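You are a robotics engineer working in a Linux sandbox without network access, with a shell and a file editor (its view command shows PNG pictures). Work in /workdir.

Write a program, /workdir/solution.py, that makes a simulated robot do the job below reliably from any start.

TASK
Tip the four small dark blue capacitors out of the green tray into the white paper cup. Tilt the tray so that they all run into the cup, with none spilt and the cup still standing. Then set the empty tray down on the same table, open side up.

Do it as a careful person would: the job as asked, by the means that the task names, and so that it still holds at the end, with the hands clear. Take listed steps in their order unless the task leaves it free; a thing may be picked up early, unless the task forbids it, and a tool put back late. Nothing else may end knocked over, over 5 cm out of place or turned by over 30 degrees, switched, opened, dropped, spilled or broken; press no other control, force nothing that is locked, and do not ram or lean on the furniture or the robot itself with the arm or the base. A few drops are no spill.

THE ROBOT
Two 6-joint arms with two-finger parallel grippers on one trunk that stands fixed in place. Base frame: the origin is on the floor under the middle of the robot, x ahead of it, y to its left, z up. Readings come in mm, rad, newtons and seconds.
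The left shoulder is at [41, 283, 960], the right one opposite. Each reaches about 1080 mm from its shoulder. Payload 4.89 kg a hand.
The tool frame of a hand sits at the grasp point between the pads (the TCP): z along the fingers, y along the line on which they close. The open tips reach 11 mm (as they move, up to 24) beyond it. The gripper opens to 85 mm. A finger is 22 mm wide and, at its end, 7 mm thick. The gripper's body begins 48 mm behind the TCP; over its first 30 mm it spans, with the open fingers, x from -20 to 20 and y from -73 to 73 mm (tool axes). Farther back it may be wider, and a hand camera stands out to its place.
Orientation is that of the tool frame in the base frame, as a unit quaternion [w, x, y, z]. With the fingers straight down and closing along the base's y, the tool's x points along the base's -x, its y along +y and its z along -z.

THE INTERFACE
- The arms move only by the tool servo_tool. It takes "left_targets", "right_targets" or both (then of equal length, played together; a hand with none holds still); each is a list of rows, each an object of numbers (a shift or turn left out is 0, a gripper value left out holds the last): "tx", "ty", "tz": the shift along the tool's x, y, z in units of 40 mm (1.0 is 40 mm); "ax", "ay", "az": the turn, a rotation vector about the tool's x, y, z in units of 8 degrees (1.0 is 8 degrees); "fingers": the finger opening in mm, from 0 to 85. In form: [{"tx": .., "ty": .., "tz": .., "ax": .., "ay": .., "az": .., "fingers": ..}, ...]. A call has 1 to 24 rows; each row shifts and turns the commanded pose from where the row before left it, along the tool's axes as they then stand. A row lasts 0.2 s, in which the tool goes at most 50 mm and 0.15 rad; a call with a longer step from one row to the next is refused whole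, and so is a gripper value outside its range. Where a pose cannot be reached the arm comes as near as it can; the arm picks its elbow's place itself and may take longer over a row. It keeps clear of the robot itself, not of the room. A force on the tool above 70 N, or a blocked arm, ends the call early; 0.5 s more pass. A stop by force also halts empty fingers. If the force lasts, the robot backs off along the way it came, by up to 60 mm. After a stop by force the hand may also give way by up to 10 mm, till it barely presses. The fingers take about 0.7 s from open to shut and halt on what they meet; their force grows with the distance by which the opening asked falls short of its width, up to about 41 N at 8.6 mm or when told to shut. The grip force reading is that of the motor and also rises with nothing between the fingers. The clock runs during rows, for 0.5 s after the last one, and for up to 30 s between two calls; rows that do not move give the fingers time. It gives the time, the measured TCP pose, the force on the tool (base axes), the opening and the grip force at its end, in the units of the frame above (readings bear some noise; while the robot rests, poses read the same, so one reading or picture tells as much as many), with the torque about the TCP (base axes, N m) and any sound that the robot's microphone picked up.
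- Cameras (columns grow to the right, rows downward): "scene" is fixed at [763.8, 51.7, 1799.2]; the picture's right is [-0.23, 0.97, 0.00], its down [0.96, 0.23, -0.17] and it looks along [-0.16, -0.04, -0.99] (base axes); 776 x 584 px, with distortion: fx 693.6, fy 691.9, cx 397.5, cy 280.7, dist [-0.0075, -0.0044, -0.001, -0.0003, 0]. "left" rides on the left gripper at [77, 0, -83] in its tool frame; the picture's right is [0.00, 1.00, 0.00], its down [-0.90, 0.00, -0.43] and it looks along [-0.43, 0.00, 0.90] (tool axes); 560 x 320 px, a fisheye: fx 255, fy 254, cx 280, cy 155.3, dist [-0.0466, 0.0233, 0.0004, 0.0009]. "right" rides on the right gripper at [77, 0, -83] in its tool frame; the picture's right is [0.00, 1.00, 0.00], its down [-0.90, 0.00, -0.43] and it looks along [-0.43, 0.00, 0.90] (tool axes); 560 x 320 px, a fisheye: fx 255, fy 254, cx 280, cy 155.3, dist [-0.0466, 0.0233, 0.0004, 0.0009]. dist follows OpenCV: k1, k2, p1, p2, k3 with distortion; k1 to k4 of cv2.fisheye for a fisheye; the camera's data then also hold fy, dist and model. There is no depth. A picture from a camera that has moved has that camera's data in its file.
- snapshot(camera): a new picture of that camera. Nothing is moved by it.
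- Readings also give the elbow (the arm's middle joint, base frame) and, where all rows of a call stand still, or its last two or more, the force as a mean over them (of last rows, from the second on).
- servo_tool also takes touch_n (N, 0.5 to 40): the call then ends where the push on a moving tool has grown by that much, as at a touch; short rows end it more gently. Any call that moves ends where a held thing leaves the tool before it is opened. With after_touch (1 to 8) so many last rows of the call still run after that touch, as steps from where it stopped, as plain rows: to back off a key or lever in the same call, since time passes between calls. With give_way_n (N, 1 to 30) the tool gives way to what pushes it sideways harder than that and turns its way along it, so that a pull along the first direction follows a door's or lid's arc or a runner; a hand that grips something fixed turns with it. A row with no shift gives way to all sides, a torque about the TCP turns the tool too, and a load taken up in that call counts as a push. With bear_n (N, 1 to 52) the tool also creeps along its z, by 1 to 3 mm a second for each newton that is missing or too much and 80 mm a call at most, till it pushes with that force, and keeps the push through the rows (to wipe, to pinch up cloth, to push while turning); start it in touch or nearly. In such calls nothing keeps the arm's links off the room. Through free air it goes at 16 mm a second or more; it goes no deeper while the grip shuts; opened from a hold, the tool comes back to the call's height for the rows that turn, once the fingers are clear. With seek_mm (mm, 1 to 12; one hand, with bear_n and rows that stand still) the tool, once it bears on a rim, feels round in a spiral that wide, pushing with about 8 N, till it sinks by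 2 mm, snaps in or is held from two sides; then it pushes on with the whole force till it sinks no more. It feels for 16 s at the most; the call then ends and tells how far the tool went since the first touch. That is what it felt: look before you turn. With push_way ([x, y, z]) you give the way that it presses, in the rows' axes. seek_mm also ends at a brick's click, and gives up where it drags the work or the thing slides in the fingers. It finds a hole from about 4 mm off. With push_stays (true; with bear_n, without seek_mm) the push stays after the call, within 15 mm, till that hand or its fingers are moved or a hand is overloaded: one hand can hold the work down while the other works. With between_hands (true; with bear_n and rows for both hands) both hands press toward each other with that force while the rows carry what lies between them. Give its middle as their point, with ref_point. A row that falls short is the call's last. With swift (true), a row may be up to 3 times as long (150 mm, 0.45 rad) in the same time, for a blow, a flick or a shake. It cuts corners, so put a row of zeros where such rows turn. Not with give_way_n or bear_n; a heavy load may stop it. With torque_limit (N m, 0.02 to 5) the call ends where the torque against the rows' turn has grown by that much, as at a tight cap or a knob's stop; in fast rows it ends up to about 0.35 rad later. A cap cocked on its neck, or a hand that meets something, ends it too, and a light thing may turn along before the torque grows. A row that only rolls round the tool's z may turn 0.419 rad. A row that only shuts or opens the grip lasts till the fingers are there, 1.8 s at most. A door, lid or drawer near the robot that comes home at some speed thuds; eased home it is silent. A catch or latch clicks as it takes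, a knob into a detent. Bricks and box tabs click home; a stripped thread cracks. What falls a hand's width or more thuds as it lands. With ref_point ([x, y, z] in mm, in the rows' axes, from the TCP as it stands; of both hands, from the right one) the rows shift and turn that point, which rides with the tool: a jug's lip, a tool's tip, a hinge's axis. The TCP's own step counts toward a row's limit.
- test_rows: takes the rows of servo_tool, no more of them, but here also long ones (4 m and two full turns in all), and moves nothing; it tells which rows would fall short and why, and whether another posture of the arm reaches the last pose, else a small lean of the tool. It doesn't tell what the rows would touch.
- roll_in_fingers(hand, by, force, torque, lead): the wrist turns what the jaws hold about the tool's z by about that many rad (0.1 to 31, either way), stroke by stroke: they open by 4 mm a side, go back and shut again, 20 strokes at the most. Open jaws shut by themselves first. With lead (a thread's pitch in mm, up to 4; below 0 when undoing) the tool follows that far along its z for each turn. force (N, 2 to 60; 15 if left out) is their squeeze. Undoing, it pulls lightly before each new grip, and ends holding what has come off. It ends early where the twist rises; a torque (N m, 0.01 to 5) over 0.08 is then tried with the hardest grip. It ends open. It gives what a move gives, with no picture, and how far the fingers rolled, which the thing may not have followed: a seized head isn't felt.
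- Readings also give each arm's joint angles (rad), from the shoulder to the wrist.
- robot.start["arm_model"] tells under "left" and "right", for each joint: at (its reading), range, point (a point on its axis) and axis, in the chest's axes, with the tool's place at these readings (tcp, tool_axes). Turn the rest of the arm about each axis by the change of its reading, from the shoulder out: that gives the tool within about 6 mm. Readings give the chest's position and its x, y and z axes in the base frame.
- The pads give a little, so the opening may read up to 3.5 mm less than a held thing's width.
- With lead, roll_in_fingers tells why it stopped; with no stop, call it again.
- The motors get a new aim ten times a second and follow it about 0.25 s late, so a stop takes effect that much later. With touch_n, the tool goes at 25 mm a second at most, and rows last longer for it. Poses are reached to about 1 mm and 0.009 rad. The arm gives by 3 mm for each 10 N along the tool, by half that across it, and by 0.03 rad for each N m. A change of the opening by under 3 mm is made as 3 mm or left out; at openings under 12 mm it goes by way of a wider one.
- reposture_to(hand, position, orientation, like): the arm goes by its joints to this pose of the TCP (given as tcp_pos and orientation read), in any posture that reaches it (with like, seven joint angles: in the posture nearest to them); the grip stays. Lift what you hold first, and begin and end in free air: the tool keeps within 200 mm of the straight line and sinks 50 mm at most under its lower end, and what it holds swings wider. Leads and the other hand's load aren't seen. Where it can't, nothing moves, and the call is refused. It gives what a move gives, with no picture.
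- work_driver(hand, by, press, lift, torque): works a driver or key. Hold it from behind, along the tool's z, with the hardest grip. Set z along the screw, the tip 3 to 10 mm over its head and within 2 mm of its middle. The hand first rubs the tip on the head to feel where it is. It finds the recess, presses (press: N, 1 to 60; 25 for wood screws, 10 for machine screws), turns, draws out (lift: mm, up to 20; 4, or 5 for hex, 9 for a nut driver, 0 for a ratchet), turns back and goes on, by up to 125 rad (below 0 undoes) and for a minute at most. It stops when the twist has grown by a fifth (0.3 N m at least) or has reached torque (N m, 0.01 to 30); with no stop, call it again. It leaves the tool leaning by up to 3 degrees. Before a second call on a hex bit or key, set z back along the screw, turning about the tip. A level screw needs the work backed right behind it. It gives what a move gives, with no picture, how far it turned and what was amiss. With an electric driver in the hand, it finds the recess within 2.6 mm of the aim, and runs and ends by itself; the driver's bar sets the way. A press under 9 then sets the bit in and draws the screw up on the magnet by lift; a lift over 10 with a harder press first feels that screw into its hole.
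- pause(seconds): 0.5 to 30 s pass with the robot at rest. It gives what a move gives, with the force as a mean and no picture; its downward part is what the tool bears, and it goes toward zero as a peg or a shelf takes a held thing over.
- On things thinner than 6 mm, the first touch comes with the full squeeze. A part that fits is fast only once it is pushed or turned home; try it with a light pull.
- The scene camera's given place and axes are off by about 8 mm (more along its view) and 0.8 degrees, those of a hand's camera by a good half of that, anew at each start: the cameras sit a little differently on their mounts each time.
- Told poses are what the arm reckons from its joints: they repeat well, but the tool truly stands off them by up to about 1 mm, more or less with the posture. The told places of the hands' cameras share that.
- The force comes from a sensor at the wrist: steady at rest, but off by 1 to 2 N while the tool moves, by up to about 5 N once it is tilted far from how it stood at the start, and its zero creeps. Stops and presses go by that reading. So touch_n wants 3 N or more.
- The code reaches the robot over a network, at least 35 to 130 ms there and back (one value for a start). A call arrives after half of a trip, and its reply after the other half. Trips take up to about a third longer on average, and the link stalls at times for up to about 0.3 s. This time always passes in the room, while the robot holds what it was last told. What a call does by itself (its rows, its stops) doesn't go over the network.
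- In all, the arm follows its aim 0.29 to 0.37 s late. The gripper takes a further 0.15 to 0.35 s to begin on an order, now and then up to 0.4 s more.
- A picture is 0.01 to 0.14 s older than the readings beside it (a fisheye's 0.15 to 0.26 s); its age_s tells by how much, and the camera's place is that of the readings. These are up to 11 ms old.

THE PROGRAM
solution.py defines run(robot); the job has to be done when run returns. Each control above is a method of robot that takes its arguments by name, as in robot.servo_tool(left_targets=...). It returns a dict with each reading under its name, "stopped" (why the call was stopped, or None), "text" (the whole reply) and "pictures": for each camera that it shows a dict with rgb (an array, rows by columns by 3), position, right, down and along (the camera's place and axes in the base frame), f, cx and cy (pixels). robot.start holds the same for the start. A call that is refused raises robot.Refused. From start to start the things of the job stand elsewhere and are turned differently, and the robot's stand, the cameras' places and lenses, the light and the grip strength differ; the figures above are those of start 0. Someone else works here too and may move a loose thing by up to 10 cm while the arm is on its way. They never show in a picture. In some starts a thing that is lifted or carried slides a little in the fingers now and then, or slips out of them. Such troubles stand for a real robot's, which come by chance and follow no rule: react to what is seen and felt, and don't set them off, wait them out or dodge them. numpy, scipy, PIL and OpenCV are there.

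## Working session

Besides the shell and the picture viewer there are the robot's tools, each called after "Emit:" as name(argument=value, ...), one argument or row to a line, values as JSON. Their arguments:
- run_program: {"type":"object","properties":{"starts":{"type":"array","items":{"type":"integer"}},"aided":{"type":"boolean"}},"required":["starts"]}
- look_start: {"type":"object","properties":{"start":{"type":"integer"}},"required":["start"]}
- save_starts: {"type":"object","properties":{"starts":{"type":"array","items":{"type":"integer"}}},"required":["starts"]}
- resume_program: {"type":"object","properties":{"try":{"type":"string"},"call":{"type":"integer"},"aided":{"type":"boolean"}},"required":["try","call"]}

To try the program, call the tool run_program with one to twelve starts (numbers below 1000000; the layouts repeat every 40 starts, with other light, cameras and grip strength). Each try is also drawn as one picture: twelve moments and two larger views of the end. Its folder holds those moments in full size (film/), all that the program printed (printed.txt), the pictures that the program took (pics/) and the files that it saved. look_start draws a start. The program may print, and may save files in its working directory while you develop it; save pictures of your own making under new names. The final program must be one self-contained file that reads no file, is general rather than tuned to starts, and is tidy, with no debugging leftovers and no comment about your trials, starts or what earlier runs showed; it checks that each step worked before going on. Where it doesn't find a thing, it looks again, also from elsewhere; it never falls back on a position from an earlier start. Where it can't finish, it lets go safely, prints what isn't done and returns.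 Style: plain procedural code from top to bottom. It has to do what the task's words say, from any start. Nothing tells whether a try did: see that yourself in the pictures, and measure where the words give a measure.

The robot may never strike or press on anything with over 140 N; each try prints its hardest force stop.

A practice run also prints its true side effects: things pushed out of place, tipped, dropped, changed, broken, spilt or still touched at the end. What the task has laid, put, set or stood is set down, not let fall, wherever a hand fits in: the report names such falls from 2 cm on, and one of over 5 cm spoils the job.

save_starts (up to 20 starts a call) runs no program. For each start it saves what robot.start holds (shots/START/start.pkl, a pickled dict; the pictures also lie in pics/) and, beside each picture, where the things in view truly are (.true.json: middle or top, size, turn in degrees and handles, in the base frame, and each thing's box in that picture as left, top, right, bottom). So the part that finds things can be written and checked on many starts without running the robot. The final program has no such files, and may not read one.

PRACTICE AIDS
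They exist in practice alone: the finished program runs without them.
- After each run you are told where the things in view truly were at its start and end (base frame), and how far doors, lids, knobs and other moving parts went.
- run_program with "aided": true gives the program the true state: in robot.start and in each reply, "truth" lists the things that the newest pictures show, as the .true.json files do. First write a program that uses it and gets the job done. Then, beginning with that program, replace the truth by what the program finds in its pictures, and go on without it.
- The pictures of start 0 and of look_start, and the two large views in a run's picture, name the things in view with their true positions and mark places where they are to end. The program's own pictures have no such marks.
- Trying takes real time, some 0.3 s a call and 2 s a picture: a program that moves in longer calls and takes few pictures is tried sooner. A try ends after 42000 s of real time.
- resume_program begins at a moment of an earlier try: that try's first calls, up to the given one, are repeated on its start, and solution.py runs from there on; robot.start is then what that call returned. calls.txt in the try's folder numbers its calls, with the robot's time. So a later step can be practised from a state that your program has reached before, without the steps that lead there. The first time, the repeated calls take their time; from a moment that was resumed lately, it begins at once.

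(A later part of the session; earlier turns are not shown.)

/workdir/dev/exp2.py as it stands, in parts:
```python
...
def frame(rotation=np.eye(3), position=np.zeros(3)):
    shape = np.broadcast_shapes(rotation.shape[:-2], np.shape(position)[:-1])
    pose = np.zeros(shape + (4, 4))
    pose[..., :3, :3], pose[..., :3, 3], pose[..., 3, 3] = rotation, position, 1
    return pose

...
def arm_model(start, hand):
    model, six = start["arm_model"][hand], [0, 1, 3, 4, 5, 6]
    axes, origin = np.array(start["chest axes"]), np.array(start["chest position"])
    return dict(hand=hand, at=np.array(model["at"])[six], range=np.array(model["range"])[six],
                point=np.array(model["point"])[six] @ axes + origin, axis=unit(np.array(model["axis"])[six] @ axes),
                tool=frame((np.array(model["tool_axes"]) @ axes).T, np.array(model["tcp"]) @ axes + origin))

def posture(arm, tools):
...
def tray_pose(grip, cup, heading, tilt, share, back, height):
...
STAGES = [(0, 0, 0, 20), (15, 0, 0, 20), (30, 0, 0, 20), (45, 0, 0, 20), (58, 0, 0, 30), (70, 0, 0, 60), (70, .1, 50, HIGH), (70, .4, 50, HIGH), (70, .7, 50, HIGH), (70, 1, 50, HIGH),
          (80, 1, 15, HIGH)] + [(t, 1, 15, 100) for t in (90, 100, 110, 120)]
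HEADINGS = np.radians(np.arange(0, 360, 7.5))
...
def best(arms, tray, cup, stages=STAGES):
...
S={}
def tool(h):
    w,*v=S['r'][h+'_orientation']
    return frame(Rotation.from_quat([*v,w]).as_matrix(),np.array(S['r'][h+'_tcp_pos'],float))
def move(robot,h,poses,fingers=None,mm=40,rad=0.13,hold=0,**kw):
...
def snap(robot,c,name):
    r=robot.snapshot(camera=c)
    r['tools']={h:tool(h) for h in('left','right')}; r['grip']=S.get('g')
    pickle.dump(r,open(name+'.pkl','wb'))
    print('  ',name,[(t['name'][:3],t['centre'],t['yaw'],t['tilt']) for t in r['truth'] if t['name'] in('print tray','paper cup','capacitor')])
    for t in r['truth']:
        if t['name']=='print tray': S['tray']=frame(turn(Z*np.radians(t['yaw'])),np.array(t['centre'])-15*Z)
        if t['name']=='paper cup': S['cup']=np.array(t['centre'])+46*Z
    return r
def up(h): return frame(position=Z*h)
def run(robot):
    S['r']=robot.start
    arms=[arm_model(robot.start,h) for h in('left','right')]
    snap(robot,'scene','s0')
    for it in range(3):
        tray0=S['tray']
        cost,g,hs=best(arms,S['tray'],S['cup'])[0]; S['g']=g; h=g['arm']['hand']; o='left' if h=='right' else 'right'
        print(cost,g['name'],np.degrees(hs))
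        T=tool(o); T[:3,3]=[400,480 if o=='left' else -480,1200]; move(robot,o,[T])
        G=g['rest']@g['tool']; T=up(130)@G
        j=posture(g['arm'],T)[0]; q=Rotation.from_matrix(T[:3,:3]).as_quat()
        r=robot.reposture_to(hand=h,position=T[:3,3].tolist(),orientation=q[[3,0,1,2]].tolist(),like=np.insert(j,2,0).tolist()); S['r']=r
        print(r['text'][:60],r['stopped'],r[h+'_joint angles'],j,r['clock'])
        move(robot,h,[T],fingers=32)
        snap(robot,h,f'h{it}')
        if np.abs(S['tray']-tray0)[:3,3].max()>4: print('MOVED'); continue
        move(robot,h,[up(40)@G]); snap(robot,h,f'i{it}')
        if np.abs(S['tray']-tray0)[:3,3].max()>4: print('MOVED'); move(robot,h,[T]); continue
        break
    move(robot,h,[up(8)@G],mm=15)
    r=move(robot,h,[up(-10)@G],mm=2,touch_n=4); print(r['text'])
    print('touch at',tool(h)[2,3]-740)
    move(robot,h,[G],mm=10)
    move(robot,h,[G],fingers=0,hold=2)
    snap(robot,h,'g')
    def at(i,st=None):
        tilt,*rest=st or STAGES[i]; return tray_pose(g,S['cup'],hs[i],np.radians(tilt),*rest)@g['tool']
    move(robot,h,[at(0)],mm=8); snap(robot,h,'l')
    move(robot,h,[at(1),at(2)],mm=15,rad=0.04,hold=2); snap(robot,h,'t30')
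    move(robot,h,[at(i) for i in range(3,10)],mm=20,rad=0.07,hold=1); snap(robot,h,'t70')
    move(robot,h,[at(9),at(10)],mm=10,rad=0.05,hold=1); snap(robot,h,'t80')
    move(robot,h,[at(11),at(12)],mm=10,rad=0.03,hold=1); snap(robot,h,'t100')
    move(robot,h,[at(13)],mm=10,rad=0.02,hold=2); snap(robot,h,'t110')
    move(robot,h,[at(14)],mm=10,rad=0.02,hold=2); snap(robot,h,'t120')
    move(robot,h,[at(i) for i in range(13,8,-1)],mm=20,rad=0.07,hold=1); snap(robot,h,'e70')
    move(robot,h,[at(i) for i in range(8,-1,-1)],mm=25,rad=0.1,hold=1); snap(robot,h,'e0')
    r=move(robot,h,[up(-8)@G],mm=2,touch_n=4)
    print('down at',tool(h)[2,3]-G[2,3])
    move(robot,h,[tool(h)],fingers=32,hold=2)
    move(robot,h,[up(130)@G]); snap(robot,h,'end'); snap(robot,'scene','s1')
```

View /workdir/dev/m.png

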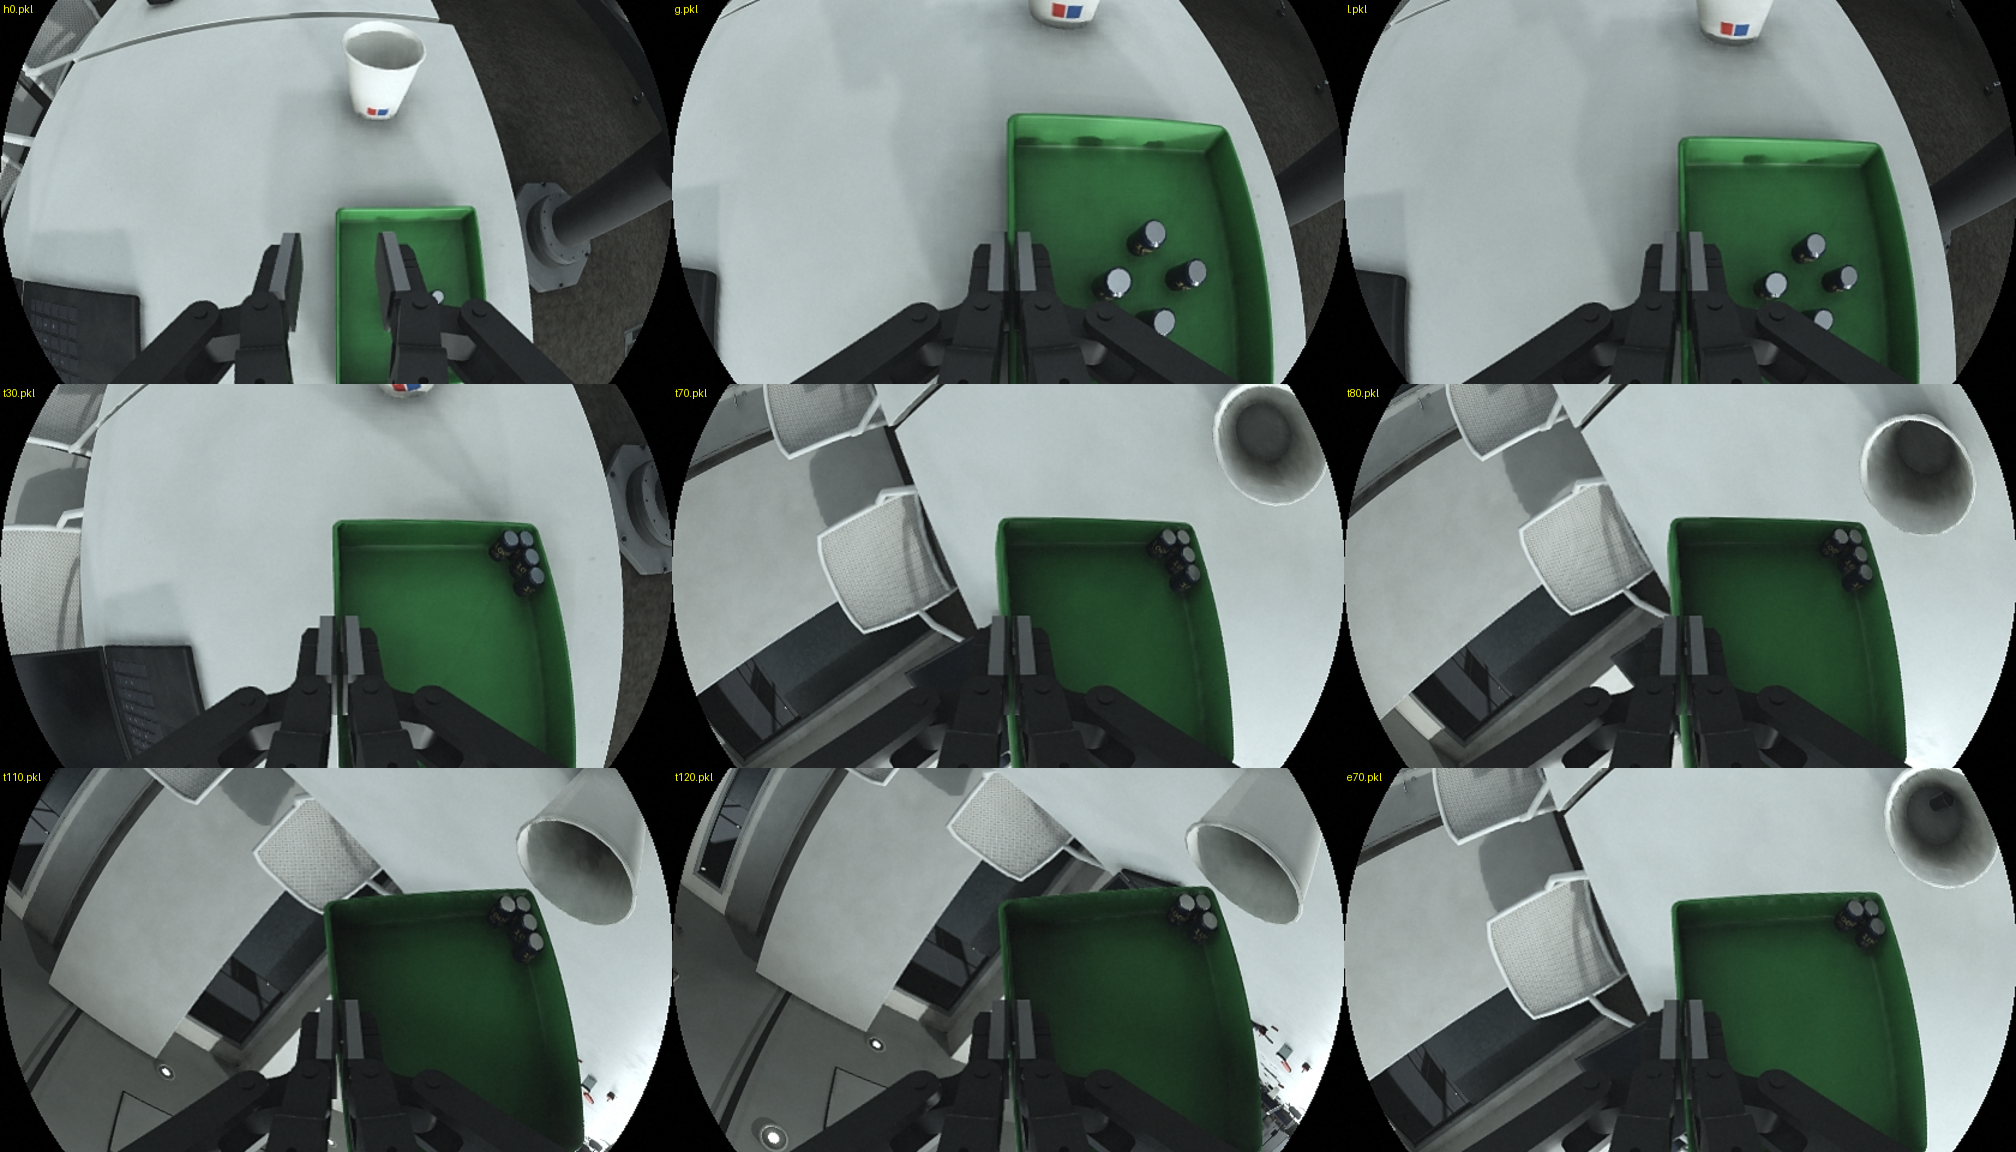

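View /workdir/dev/m2.png

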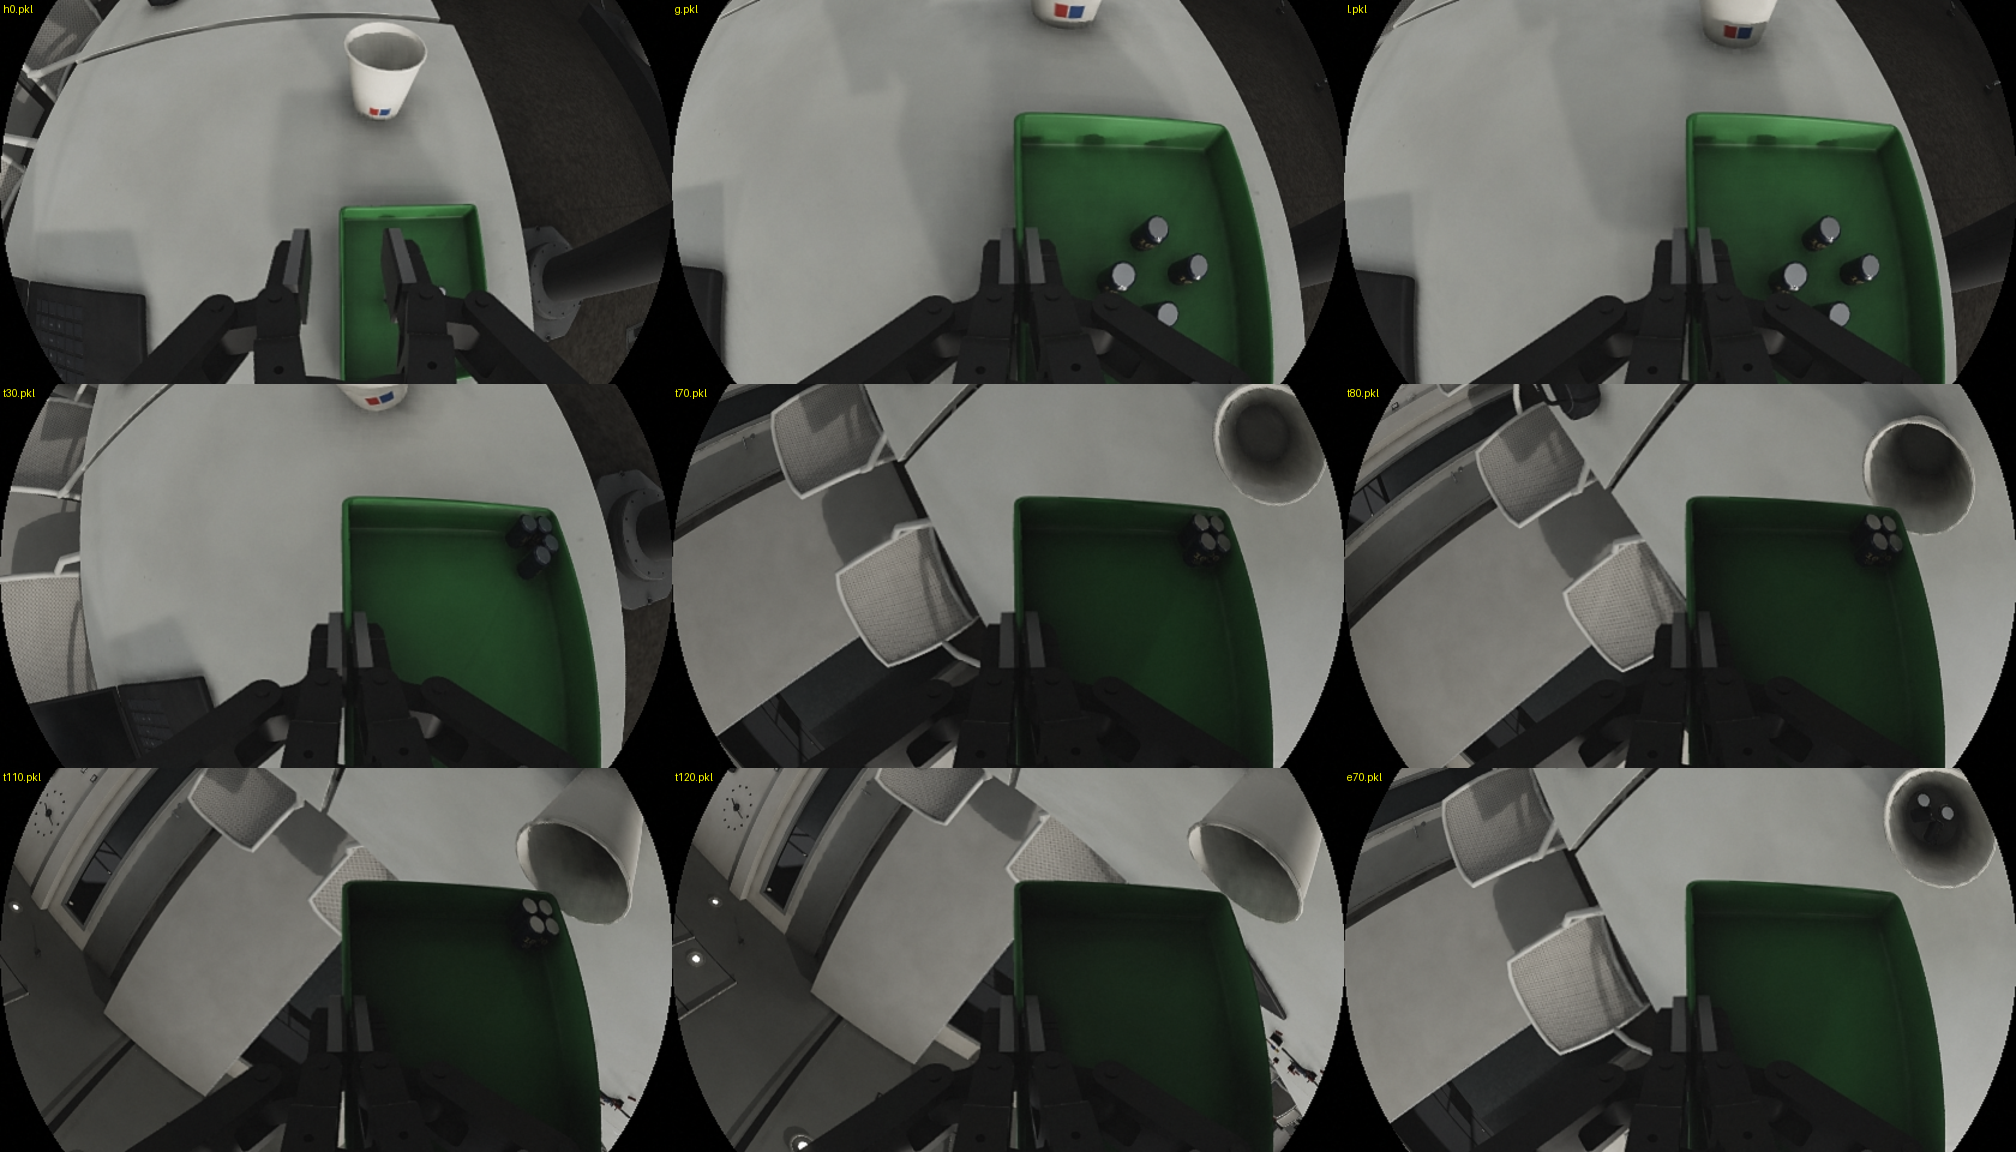

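```bash
cd /workdir; python3 - <<'E'
s=open('dev/exp2.py').read()
s=s.replace("def tool(h):","LOG=[]\ndef print(*a):\n    open('log.txt','a').write(' '.join(str(x) for x in a)+'\\n')\ndef tool(h):")
s=s.replace("for t in (90, 100, 110, 120)]","for t in (90, 100, 110, 124)]")
s=s.replace("S['tray']=frame(","S['tilt']=t['tilt']; S['tray']=frame(")
a=s.index("def run(robot)")
s=s[:a]+'''def run(robot):
    S['r']=robot.start
    arms=[arm_model(robot.start,h) for h in('left','right')]
    snap(robot,'scene','s0')
    for it in range(5):
        S['tray'][2,3]=740
        tray0=S['tray']
        cost,g,hs=best(arms,S['tray'],S['cup'])[0]; S['g']=g; h=g['arm']['hand']; o='left' if h=='right' else 'right'
        print(cost,g['name'],np.degrees(hs))
        T=tool(o); T[:3,3]=[400,480 if o=='left' else -480,1200]; move(robot,o,[T])
        G=g['rest']@g['tool']; T=up(130)@G
        j=posture(g['arm'],T)[0]; q=Rotation.from_matrix(T[:3,:3]).as_quat()
        r=robot.reposture_to(hand=h,position=T[:3,3].tolist(),orientation=q[[3,0,1,2]].tolist(),like=np.insert(j,2,0).tolist()); S['r']=r
        move(robot,h,[T],fingers=32)
        snap(robot,h,f'h{it}')
        if np.abs(S['tray']-tray0)[:3,3].max()>4: print('MOVED'); continue
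        move(robot,h,[up(40)@G]); snap(robot,h,f'i{it}')
        if np.abs(S['tray']-tray0)[:3,3].max()>4: print('MOVED'); move(robot,h,[T]); continue
        move(robot,h,[up(8)@G],mm=15)
        r=move(robot,h,[up(-10)@G],mm=2,touch_n=4)
        print('touch at',tool(h)[2,3]-740)
        move(robot,h,[G],mm=10)
        move(robot,h,[G],fingers=0,hold=2)
        snap(robot,h,f'g{it}')
        def at(i,st=None):
            tilt,*rest=st or STAGES[i]; return tray_pose(g,S['cup'],hs[i],np.radians(tilt),*rest)@g['tool']
        move(robot,h,[at(0)],mm=8); snap(robot,h,f'l{it}')
        if S['tray'][2,3]<752:
            print('SLID'); move(robot,h,[up(-8)@G],mm=2,touch_n=4); move(robot,h,[tool(h)],fingers=32,hold=2); move(robot,h,[T]); continue
        break
    move(robot,h,[at(1),at(2)],mm=15,rad=0.04,hold=2); snap(robot,h,'t30')
    move(robot,h,[at(i) for i in range(3,10)],mm=20,rad=0.07,hold=1); snap(robot,h,'t70')
    move(robot,h,[at(9),at(10)],mm=10,rad=0.05,hold=1); snap(robot,h,'t80')
    move(robot,h,[at(11),at(12)],mm=10,rad=0.03,hold=1); snap(robot,h,'t100')
    move(robot,h,[at(13),at(14)],mm=10,rad=0.02,hold=2); snap(robot,h,'t124')
    move(robot,h,[at(i) for i in range(13,8,-1)],mm=20,rad=0.07,hold=1); snap(robot,h,'e70')
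    move(robot,h,[at(i) for i in range(8,-1,-1)],mm=25,rad=0.1,hold=1); snap(robot,h,'e0')
    r=move(robot,h,[up(-8)@G],mm=2,touch_n=4)
    print('down at',tool(h)[2,3]-G[2,3])
    move(robot,h,[tool(h)],fingers=32,hold=2)
    move(robot,h,[up(130)@G]); snap(robot,h,'end'); snap(robot,'scene','s1')
'''
open('solution.py','w').write(s); open('dev/exp3.py','w').write(s)
E
```

```text
(no output)
```

Emit:
run_program(
  starts=[1,2,4,5,6,7,9,10,11,13,15,18],
  aided=true,
)

```text
start 1: the program ran to its end; ended at 90 s after 65 calls; force stops 0; side effects: none; picture: runs/004_start1/film.png
truly, at the start (base frame, mm): print tray middle [810.0, 170.0, 755.0], turned -90.0 degrees; paper cup middle [829.0, -51.0, 786.0], turned 177.0 degrees; capacitor middle [810.0, 150.0, 755.0], turned 180.0 degrees; capacitor middle [810.0, 190.0, 755.0], turned 180.0 degrees; capacitor middle [830.0, 170.0, 755.0], turned 180.0 degrees; capacitor middle [790.0, 170.0, 755.0], turned 180.0 degrees; third wall-side table top top [1045.0, 584.0, 740.0], turned -89.0 degrees
truly, at the end (base frame, mm): print tray middle [812.0, 161.0, 755.0], turned -89.0 degrees; paper cup middle [828.0, -51.0, 786.0], turned 175.0 degrees; capacitor middle [829.0, -65.0, 757.0], turned 99.0 degrees; capacitor middle [838.0, -49.0, 752.0], turned -64.0 degrees; capacitor middle [829.0, -38.0, 753.0], turned -66.0 degrees; capacitor middle [816.0, -57.0, 757.0], turned 56.0 degrees; third wall-side table top top [1045.0, 584.0, 740.0], turned -89.0 degrees; laptop middle [1170.0, 350.0, 748.0], turned -85.0 degrees

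start 2: the program ran to its end; ended at 55 s after 33 calls; force stops 0; side effects: none; picture: runs/004_start2/film.png
truly, at the start (base frame, mm): print tray middle [860.0, 120.0, 755.0], turned -90.0 degrees; paper cup middle [879.0, -101.0, 786.0], turned 177.0 degrees; capacitor middle [860.0, 100.0, 755.0], turned 180.0 degrees; capacitor middle [860.0, 140.0, 755.0], turned 180.0 degrees; capacitor middle [880.0, 120.0, 755.0], turned 180.0 degrees; capacitor middle [840.0, 120.0, 755.0], turned 180.0 degrees; third wall-side table top top [1095.0, 533.0, 740.0], turned -89.0 degrees
truly, at the end (base frame, mm): print tray middle [860.0, 121.0, 755.0], turned -90.0 degrees; paper cup middle [875.0, -101.0, 786.0], turned 175.0 degrees; capacitor middle [863.0, -110.0, 774.0], turned -57.0 degrees; capacitor middle [873.0, -90.0, 753.0], turned 136.0 degrees; capacitor middle [886.0, -104.0, 753.0], turned 89.0 degrees; capacitor middle [865.0, -107.0, 757.0], turned 48.0 degrees; third wall-side table top top [1095.0, 533.0, 740.0], turned -89.0 degrees; laptop middle [1220.0, 300.0, 748.0], turned -85.0 degrees

start 4: the program ran to its end; ended at 55 s after 33 calls; force stops 0; side effects: none; picture: runs/004_start4/film.png
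truly, at the start (base frame, mm): print tray middle [860.0, 120.0, 755.0], turned -90.0 degrees; paper cup middle [879.0, -101.0, 786.0], turned 177.0 degrees; capacitor middle [860.0, 100.0, 755.0], turned 180.0 degrees; capacitor middle [860.0, 140.0, 755.0], turned 180.0 degrees; capacitor middle [880.0, 120.0, 755.0], turned 180.0 degrees; capacitor middle [840.0, 120.0, 755.0], turned 180.0 degrees; third wall-side table top top [1095.0, 533.0, 740.0], turned -89.0 degrees
truly, at the end (base frame, mm): print tray middle [861.0, 120.0, 755.0], turned -90.0 degrees; paper cup middle [871.0, -104.0, 786.0], turned 175.0 degrees; capacitor middle [858.0, -114.0, 757.0], turned 123.0 degrees; capacitor middle [854.0, -102.0, 757.0], turned 66.0 degrees; capacitor middle [878.0, -118.0, 752.0], turned 111.0 degrees; capacitor middle [877.0, -96.0, 753.0], turned -71.0 degrees; third wall-side table top top [1095.0, 533.0, 740.0], turned -89.0 degrees; laptop middle [1220.0, 300.0, 748.0], turned -85.0 degrees

start 5: the program ran to its end; ended at 50 s after 34 calls; force stops 0; side effects: none; picture: runs/004_start5/film.png
truly, at the start (base frame, mm): print tray middle [860.0, 170.0, 755.0], turned -90.0 degrees; paper cup middle [879.0, -51.0, 786.0], turned 177.0 degrees; capacitor middle [860.0, 150.0, 755.0], turned 180.0 degrees; capacitor middle [860.0, 190.0, 755.0], turned 180.0 degrees; capacitor middle [880.0, 170.0, 755.0], turned 180.0 degrees; capacitor middle [840.0, 170.0, 755.0], turned 180.0 degrees; third wall-side table top top [1095.0, 583.0, 740.0], turned -89.0 degrees
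truly, at the end (base frame, mm): print tray middle [880.0, 170.0, 755.0], turned -90.0 degrees; paper cup middle [879.0, -51.0, 786.0], turned 177.0 degrees; capacitor middle [882.0, 134.0, 751.0], turned -140.0 degrees; capacitor middle [877.0, 190.0, 755.0], turned -179.0 degrees; capacitor middle [893.0, 169.0, 755.0], turned 180.0 degrees; capacitor middle [850.0, 180.0, 751.0], turned 175.0 degrees; third wall-side table top top [1095.0, 583.0, 740.0], turned -89.0 degrees; laptop middle [1220.0, 350.0, 748.0], turned -85.0 degrees

start 6: the program ran to its end; ended at 57 s after 35 calls; force stops 0; side effects: none; picture: runs/004_start6/film.png
truly, at the start (base frame, mm): print tray middle [760.0, 220.0, 755.0], turned -90.0 degrees; paper cup middle [779.0, -1.0, 786.0], turned 177.0 degrees; capacitor middle [760.0, 200.0, 755.0], turned 180.0 degrees; capacitor middle [760.0, 240.0, 755.0], turned 180.0 degrees; capacitor middle [780.0, 220.0, 755.0], turned 180.0 degrees; capacitor middle [740.0, 220.0, 755.0], turned 180.0 degrees; third wall-side table top top [995.0, 634.0, 740.0], turned -89.0 degrees
truly, at the end (base frame, mm): print tray middle [760.0, 220.0, 755.0], turned -90.0 degrees; paper cup middle [775.0, -3.0, 786.0], turned 178.0 degrees; capacitor middle [762.0, 3.0, 752.0], turned 159.0 degrees; capacitor middle [782.0, 6.0, 752.0], turned 120.0 degrees; capacitor middle [790.0, -10.0, 752.0], turned 150.0 degrees; capacitor middle [771.0, -14.0, 756.0], turned -33.0 degrees; laptop middle [1120.0, 400.0, 748.0], turned -85.0 degrees

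start 7: the program ran to its end; ended at 55 s after 33 calls; force stops 0; side effects: none; picture: runs/004_start7/film.png
truly, at the start (base frame, mm): print tray middle [860.0, 120.0, 755.0], turned -90.0 degrees; paper cup middle [879.0, -100.0, 786.0], turned 177.0 degrees; capacitor middle [860.0, 100.0, 755.0], turned -180.0 degrees; capacitor middle [860.0, 140.0, 755.0], turned -180.0 degrees; capacitor middle [880.0, 120.0, 755.0], turned -180.0 degrees; capacitor middle [840.0, 120.0, 755.0], turned -180.0 degrees; third wall-side table top top [1095.0, 534.0, 740.0], turned -89.0 degrees
truly, at the end (base frame, mm): print tray middle [860.0, 120.0, 755.0], turned -90.0 degrees; paper cup middle [876.0, -101.0, 786.0], turned 179.0 degrees; capacitor middle [861.0, -93.0, 756.0], turned 179.0 degrees; capacitor middle [864.0, -112.0, 757.0], turned 11.0 degrees; capacitor middle [885.0, -109.0, 752.0], turned 104.0 degrees; capacitor middle [881.0, -87.0, 752.0], turned 74.0 degrees; third wall-side table top top [1095.0, 534.0, 740.0], turned -89.0 degrees; laptop middle [1220.0, 300.0, 748.0], turned -85.0 degrees

start 9: the program ran to its end; ended at 54 s after 35 calls; force stops 0; side effects: none; picture: runs/004_start9/film.png
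truly, at the start (base frame, mm): print tray middle [710.0, 20.0, 755.0], turned -90.0 degrees; paper cup middle [729.0, -200.0, 786.0], turned 177.0 degrees; capacitor middle [710.0, 0.0, 755.0], turned -180.0 degrees; capacitor middle [710.0, 40.0, 755.0], turned -180.0 degrees; capacitor middle [730.0, 20.0, 755.0], turned -180.0 degrees; capacitor middle [690.0, 20.0, 755.0], turned -180.0 degrees; third wall-side table top top [945.0, 434.0, 740.0], turned -89.0 degrees
truly, at the end (base frame, mm): print tray middle [709.0, 19.0, 755.0], turned -90.0 degrees; paper cup middle [725.0, -203.0, 786.0], turned 178.0 degrees; capacitor middle [709.0, -216.0, 778.0], turned 65.0 degrees; capacitor middle [722.0, -189.0, 757.0], turned 3.0 degrees; capacitor middle [737.0, -200.0, 753.0], turned 96.0 degrees; capacitor middle [714.0, -205.0, 757.0], turned 106.0 degrees; third wall-side table top top [945.0, 434.0, 740.0], turned -89.0 degrees; laptop middle [1070.0, 200.0, 748.0], turned -85.0 degrees

start 10: the program ran to its end; ended at 56 s after 35 calls; force stops 0; side effects: print tray was dropped, not set down; picture: runs/004_start10/film.png
truly, at the start (base frame, mm): print tray middle [760.0, 170.0, 755.0], turned -90.0 degrees; paper cup middle [779.0, -51.0, 786.0], turned 177.0 degrees; capacitor middle [760.0, 150.0, 755.0], turned 180.0 degrees; capacitor middle [760.0, 190.0, 755.0], turned 180.0 degrees; capacitor middle [780.0, 170.0, 755.0], turned 180.0 degrees; capacitor middle [740.0, 170.0, 755.0], turned 180.0 degrees; third wall-side table top top [995.0, 584.0, 740.0], turned -89.0 degrees
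truly, at the end (base frame, mm): print tray middle [792.0, 182.0, 755.0], turned -93.0 degrees; paper cup middle [779.0, -51.0, 786.0], turned 177.0 degrees; capacitor middle [738.0, 116.0, 755.0], turned -179.0 degrees; capacitor middle [781.0, 184.0, 751.0], turned -47.0 degrees; capacitor middle [779.0, 137.0, 751.0], turned -107.0 degrees; capacitor middle [737.0, 137.0, 755.0], turned 27.0 degrees; laptop middle [1120.0, 350.0, 748.0], turned -85.0 degrees

start 11: the program ran to its end; ended at 72 s after 37 calls; force stops 0; side effects: none; picture: runs/004_start11/film.png
truly, at the start (base frame, mm): print tray middle [760.0, 170.0, 755.0], turned -90.0 degrees; paper cup middle [779.0, -51.0, 786.0], turned 177.0 degrees; capacitor middle [760.0, 150.0, 755.0], turned 180.0 degrees; capacitor middle [760.0, 190.0, 755.0], turned 180.0 degrees; capacitor middle [780.0, 170.0, 755.0], turned 180.0 degrees; capacitor middle [740.0, 170.0, 755.0], turned 180.0 degrees; third wall-side table top top [995.0, 584.0, 740.0], turned -89.0 degrees
truly, at the end (base frame, mm): print tray middle [959.0, 174.0, 763.0], turned -107.0 degrees; paper cup middle [777.0, -52.0, 786.0], turned 178.0 degrees; capacitor middle [787.0, -38.0, 757.0], turned 137.0 degrees; capacitor middle [769.0, -41.0, 752.0], turned 145.0 degrees; capacitor middle [762.0, -62.0, 757.0], turned 142.0 degrees; capacitor middle [790.0, -59.0, 752.0], turned -35.0 degrees; laptop middle [1120.0, 350.0, 748.0], turned -85.0 degrees

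start 13: the program ran to its end; ended at 62 s after 36 calls; force stops 0; side effects: none; picture: runs/004_start13/film.png
truly, at the start (base frame, mm): print tray middle [710.0, 120.0, 755.0], turned -90.0 degrees; paper cup middle [729.0, -101.0, 786.0], turned 177.0 degrees; capacitor middle [710.0, 100.0, 755.0], turned 180.0 degrees; capacitor middle [710.0, 140.0, 755.0], turned 180.0 degrees; capacitor middle [730.0, 120.0, 755.0], turned 180.0 degrees; capacitor middle [690.0, 120.0, 755.0], turned 180.0 degrees; third wall-side table top top [945.0, 534.0, 740.0], turned -89.0 degrees
truly, at the end (base frame, mm): print tray middle [766.0, 124.0, 755.0], turned -103.0 degrees; paper cup middle [727.0, -103.0, 786.0], turned 178.0 degrees; capacitor middle [722.0, -108.0, 757.0], turned 59.0 degrees; capacitor middle [734.0, -95.0, 752.0], turned 118.0 degrees; capacitor middle [714.0, -95.0, 757.0], turned 161.0 degrees; capacitor middle [738.0, -114.0, 752.0], turned 138.0 degrees; laptop middle [1070.0, 300.0, 748.0], turned -85.0 degrees

start 15: the program ran to its end; ended at 52 s after 35 calls; force stops 0; side effects: none; picture: runs/004_start15/film.png
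truly, at the start (base frame, mm): print tray middle [760.0, 220.0, 755.0], turned -90.0 degrees; paper cup middle [779.0, -1.0, 786.0], turned 177.0 degrees; capacitor middle [760.0, 200.0, 755.0], turned 180.0 degrees; capacitor middle [760.0, 240.0, 755.0], turned 180.0 degrees; capacitor middle [780.0, 220.0, 755.0], turned 180.0 degrees; capacitor middle [740.0, 220.0, 755.0], turned 180.0 degrees; third wall-side table top top [995.0, 634.0, 740.0], turned -89.0 degrees
truly, at the end (base frame, mm): print tray middle [785.0, 220.0, 755.0], turned -91.0 degrees; paper cup middle [779.0, -1.0, 786.0], turned 177.0 degrees; capacitor middle [779.0, 196.0, 755.0], turned 178.0 degrees; capacitor middle [782.0, 235.0, 755.0], turned -178.0 degrees; capacitor middle [810.0, 204.0, 751.0], turned -6.0 degrees; capacitor middle [757.0, 218.0, 751.0], turned 81.0 degrees; laptop middle [1120.0, 400.0, 748.0], turned -85.0 degrees

start 18: the program ran to its end; ended at 62 s after 35 calls; force stops 0; side effects: none; picture: runs/004_start18/film.png
truly, at the start (base frame, mm): print tray middle [760.0, 20.0, 755.0], turned -90.0 degrees; paper cup middle [779.0, -200.0, 786.0], turned 177.0 degrees; capacitor middle [760.0, 0.0, 755.0], turned -180.0 degrees; capacitor middle [760.0, 40.0, 755.0], turned -180.0 degrees; capacitor middle [780.0, 20.0, 755.0], turned -180.0 degrees; capacitor middle [740.0, 20.0, 755.0], turned -180.0 degrees; third wall-side table top top [995.0, 434.0, 740.0], turned -89.0 degrees
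truly, at the end (base frame, mm): print tray middle [761.0, 20.0, 755.0], turned -90.0 degrees; paper cup middle [776.0, -207.0, 786.0], turned 173.0 degrees; capacitor middle [773.0, -221.0, 752.0], turned 61.0 degrees; capacitor middle [785.0, -200.0, 753.0], turned 127.0 degrees; capacitor middle [762.0, -199.0, 757.0], turned -134.0 degrees; capacitor middle [791.0, -216.0, 757.0], turned 146.0 degrees; third wall-side table top top [995.0, 434.0, 740.0], turned -89.0 degrees; laptop middle [1120.0, 200.0, 748.0], turned -85.0 degrees
```

```bash
cd /workdir; for d in runs/004*; do echo $d; grep -E "MOVED|SLID|EXTRA|^[0-9inf]|touch at|down at" $d/log.txt | grep -v "changed by as much" | cut -c1-200; done
```

```text
runs/004_start1
0.3736652872177765 ('left', 0, 1) [-90.  -90.  -90.  -90.  -90.  -90.  -90.  -90.  -90.  -90.  -97.5 -97.5 -97.5 -97.5 -97.5]
touch at 27.100000000000023
SLID
0.3737170693878783 ('left', 0, 1) [-89.  -89.  -89.  -89.  -89.  -89.  -89.  -89.  -89.  -89.  -96.5 -96.5 -96.5 -96.5 -96.5]
touch at 27.100000000000023
SLID
0.3733684457920111 ('left', 0, 1) [-89.  -89.  -89.  -89.  -89.  -89.  -89.  -89.  -89.  -89.  -96.5 -96.5 -96.5 -96.5 -96.5]
touch at 27.0
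EXTRA {'heard': 'thud'}
down at 5.246608493214353
runs/004_start10
0.36064503782680113 ('left', 0, 1) [-90.  -90.  -90.  -97.5 -97.5 -97.5 -97.5 -97.5 -97.5 -97.5 -97.5 -97.5 -97.5 -97.5 -97.5]
touch at 27.100000000000023
EXTRA {'stopped in row 16 (left hand)': 'the held thing left the tool; the commanded pose is now the measured one'}
down at -2.053391506785715
runs/004_start11
0.3603754211946821 ('left', 0, 1) [-90.  -90.  -90.  -97.5 -97.5 -97.5 -97.5 -97.5 -97.5 -97.5 -97.5 -97.5 -97.5 -97.5 -97.5]
touch at 27.700000000000045
EXTRA {'heard': 'thud', 'stopped in row 13 (left hand)': 'the held thing left the tool; the commanded pose is now the measured one'}
down at -5.85339150678567
runs/004_start13
0.38924599262721926 ('left', 0, 1) [ -90.   -90.   -97.5 -105.  -105.  -105.  -105.  -105.  -105.  -105.  -105.  -105.  -105.  -105.  -105. ]
touch at 28.200000000000045
EXTRA {'heard': 'thud, thud, thud'}
EXTRA {'stopped in row 21 (left hand)': 'the held thing left the tool; the commanded pose is now the measured one'}
down at -1.253391506785647
runs/004_start15
0.3529789695279393 ('left', 0, 1) [-90.  -90.  -90.  -97.5 -97.5 -97.5 -97.5 -97.5 -97.5 -97.5 -97.5 -97.5 -97.5 -97.5 -97.5]
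touch at 26.899999999999977
EXTRA {'stopped in row 8 (left hand)': 'the held thing left the tool; the commanded pose is now the measured one'}
down at 16.64660849321433
runs/004_start18
0.501360382236649 ('right', 1, 1) [  0.    0.   -7.5 -15.  -22.5 -30.  -37.5 -45.  -52.5 -60.  -67.5 -67.5 -67.5 -67.5 -67.5]
touch at 26.700000000000045
EXTRA {'heard': 'thud, thud, thud, thud'}
down at 0.0466084932143076
runs/004_start2
2.0077223204977437 ('left', 0, 1) [ -90.   -90.   -90.   -90.   -90.   -90.   -90.   -90.   -90.   -82.5 -105.  -112.5 -112.5 -112.5 -112.5]
touch at 28.100000000000023
EXTRA {'heard': 'thud, thud'}
down at -0.2533915067856469
runs/004_start4
2.006087878371379 ('left', 0, 1) [ -90.   -90.   -90.   -90.   -90.   -90.   -90.   -90.   -90.   -82.5 -105.  -112.5 -112.5 -112.5 -112.5]
touch at 27.0
EXTRA {'heard': 'thud'}
down at -0.05339150678571514
runs/004_start5
0.9222903074146995 ('left', 0, 1) [ -90.  -90.  -90.  -90.  -90.  -90.  -90.  -90.  -90.  -90. -105. -105. -105. -105. -105.]
touch at 26.899999999999977
EXTRA {'stopped in row 5 (left hand)': 'the held thing left the tool; the commanded pose is now the measured one'}
down at 22.746608493214353
runs/004_start6
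0.35330848168635426 ('left', 0, 1) [-90.  -90.  -90.  -97.5 -97.5 -97.5 -97.5 -97.5 -97.5 -97.5 -97.5 -97.5 -97.5 -97.5 -97.5]
touch at 27.5
EXTRA {'heard': 'thud, thud'}
down at 0.7466084932143531
runs/004_start7
1.975588315696493 ('left', 0, 1) [ -90.   -90.   -90.   -90.   -90.   -90.   -90.   -90.   -90.   -82.5 -105.  -112.5 -112.5 -112.5 -112.5]
touch at 27.700000000000045
EXTRA {'heard': 'thud, thud'}
down at -0.2533915067856469
runs/004_start9
0.43446937334001867 ('left', 0, 1) [ -90.   -97.5  -97.5 -105.  -105.  -105.  -105.  -105.  -105.  -105.  -112.5 -112.5 -112.5 -112.5 -112.5]
touch at 27.100000000000023
EXTRA {'heard': 'thud, thud'}
down at -0.6533915067856242
```

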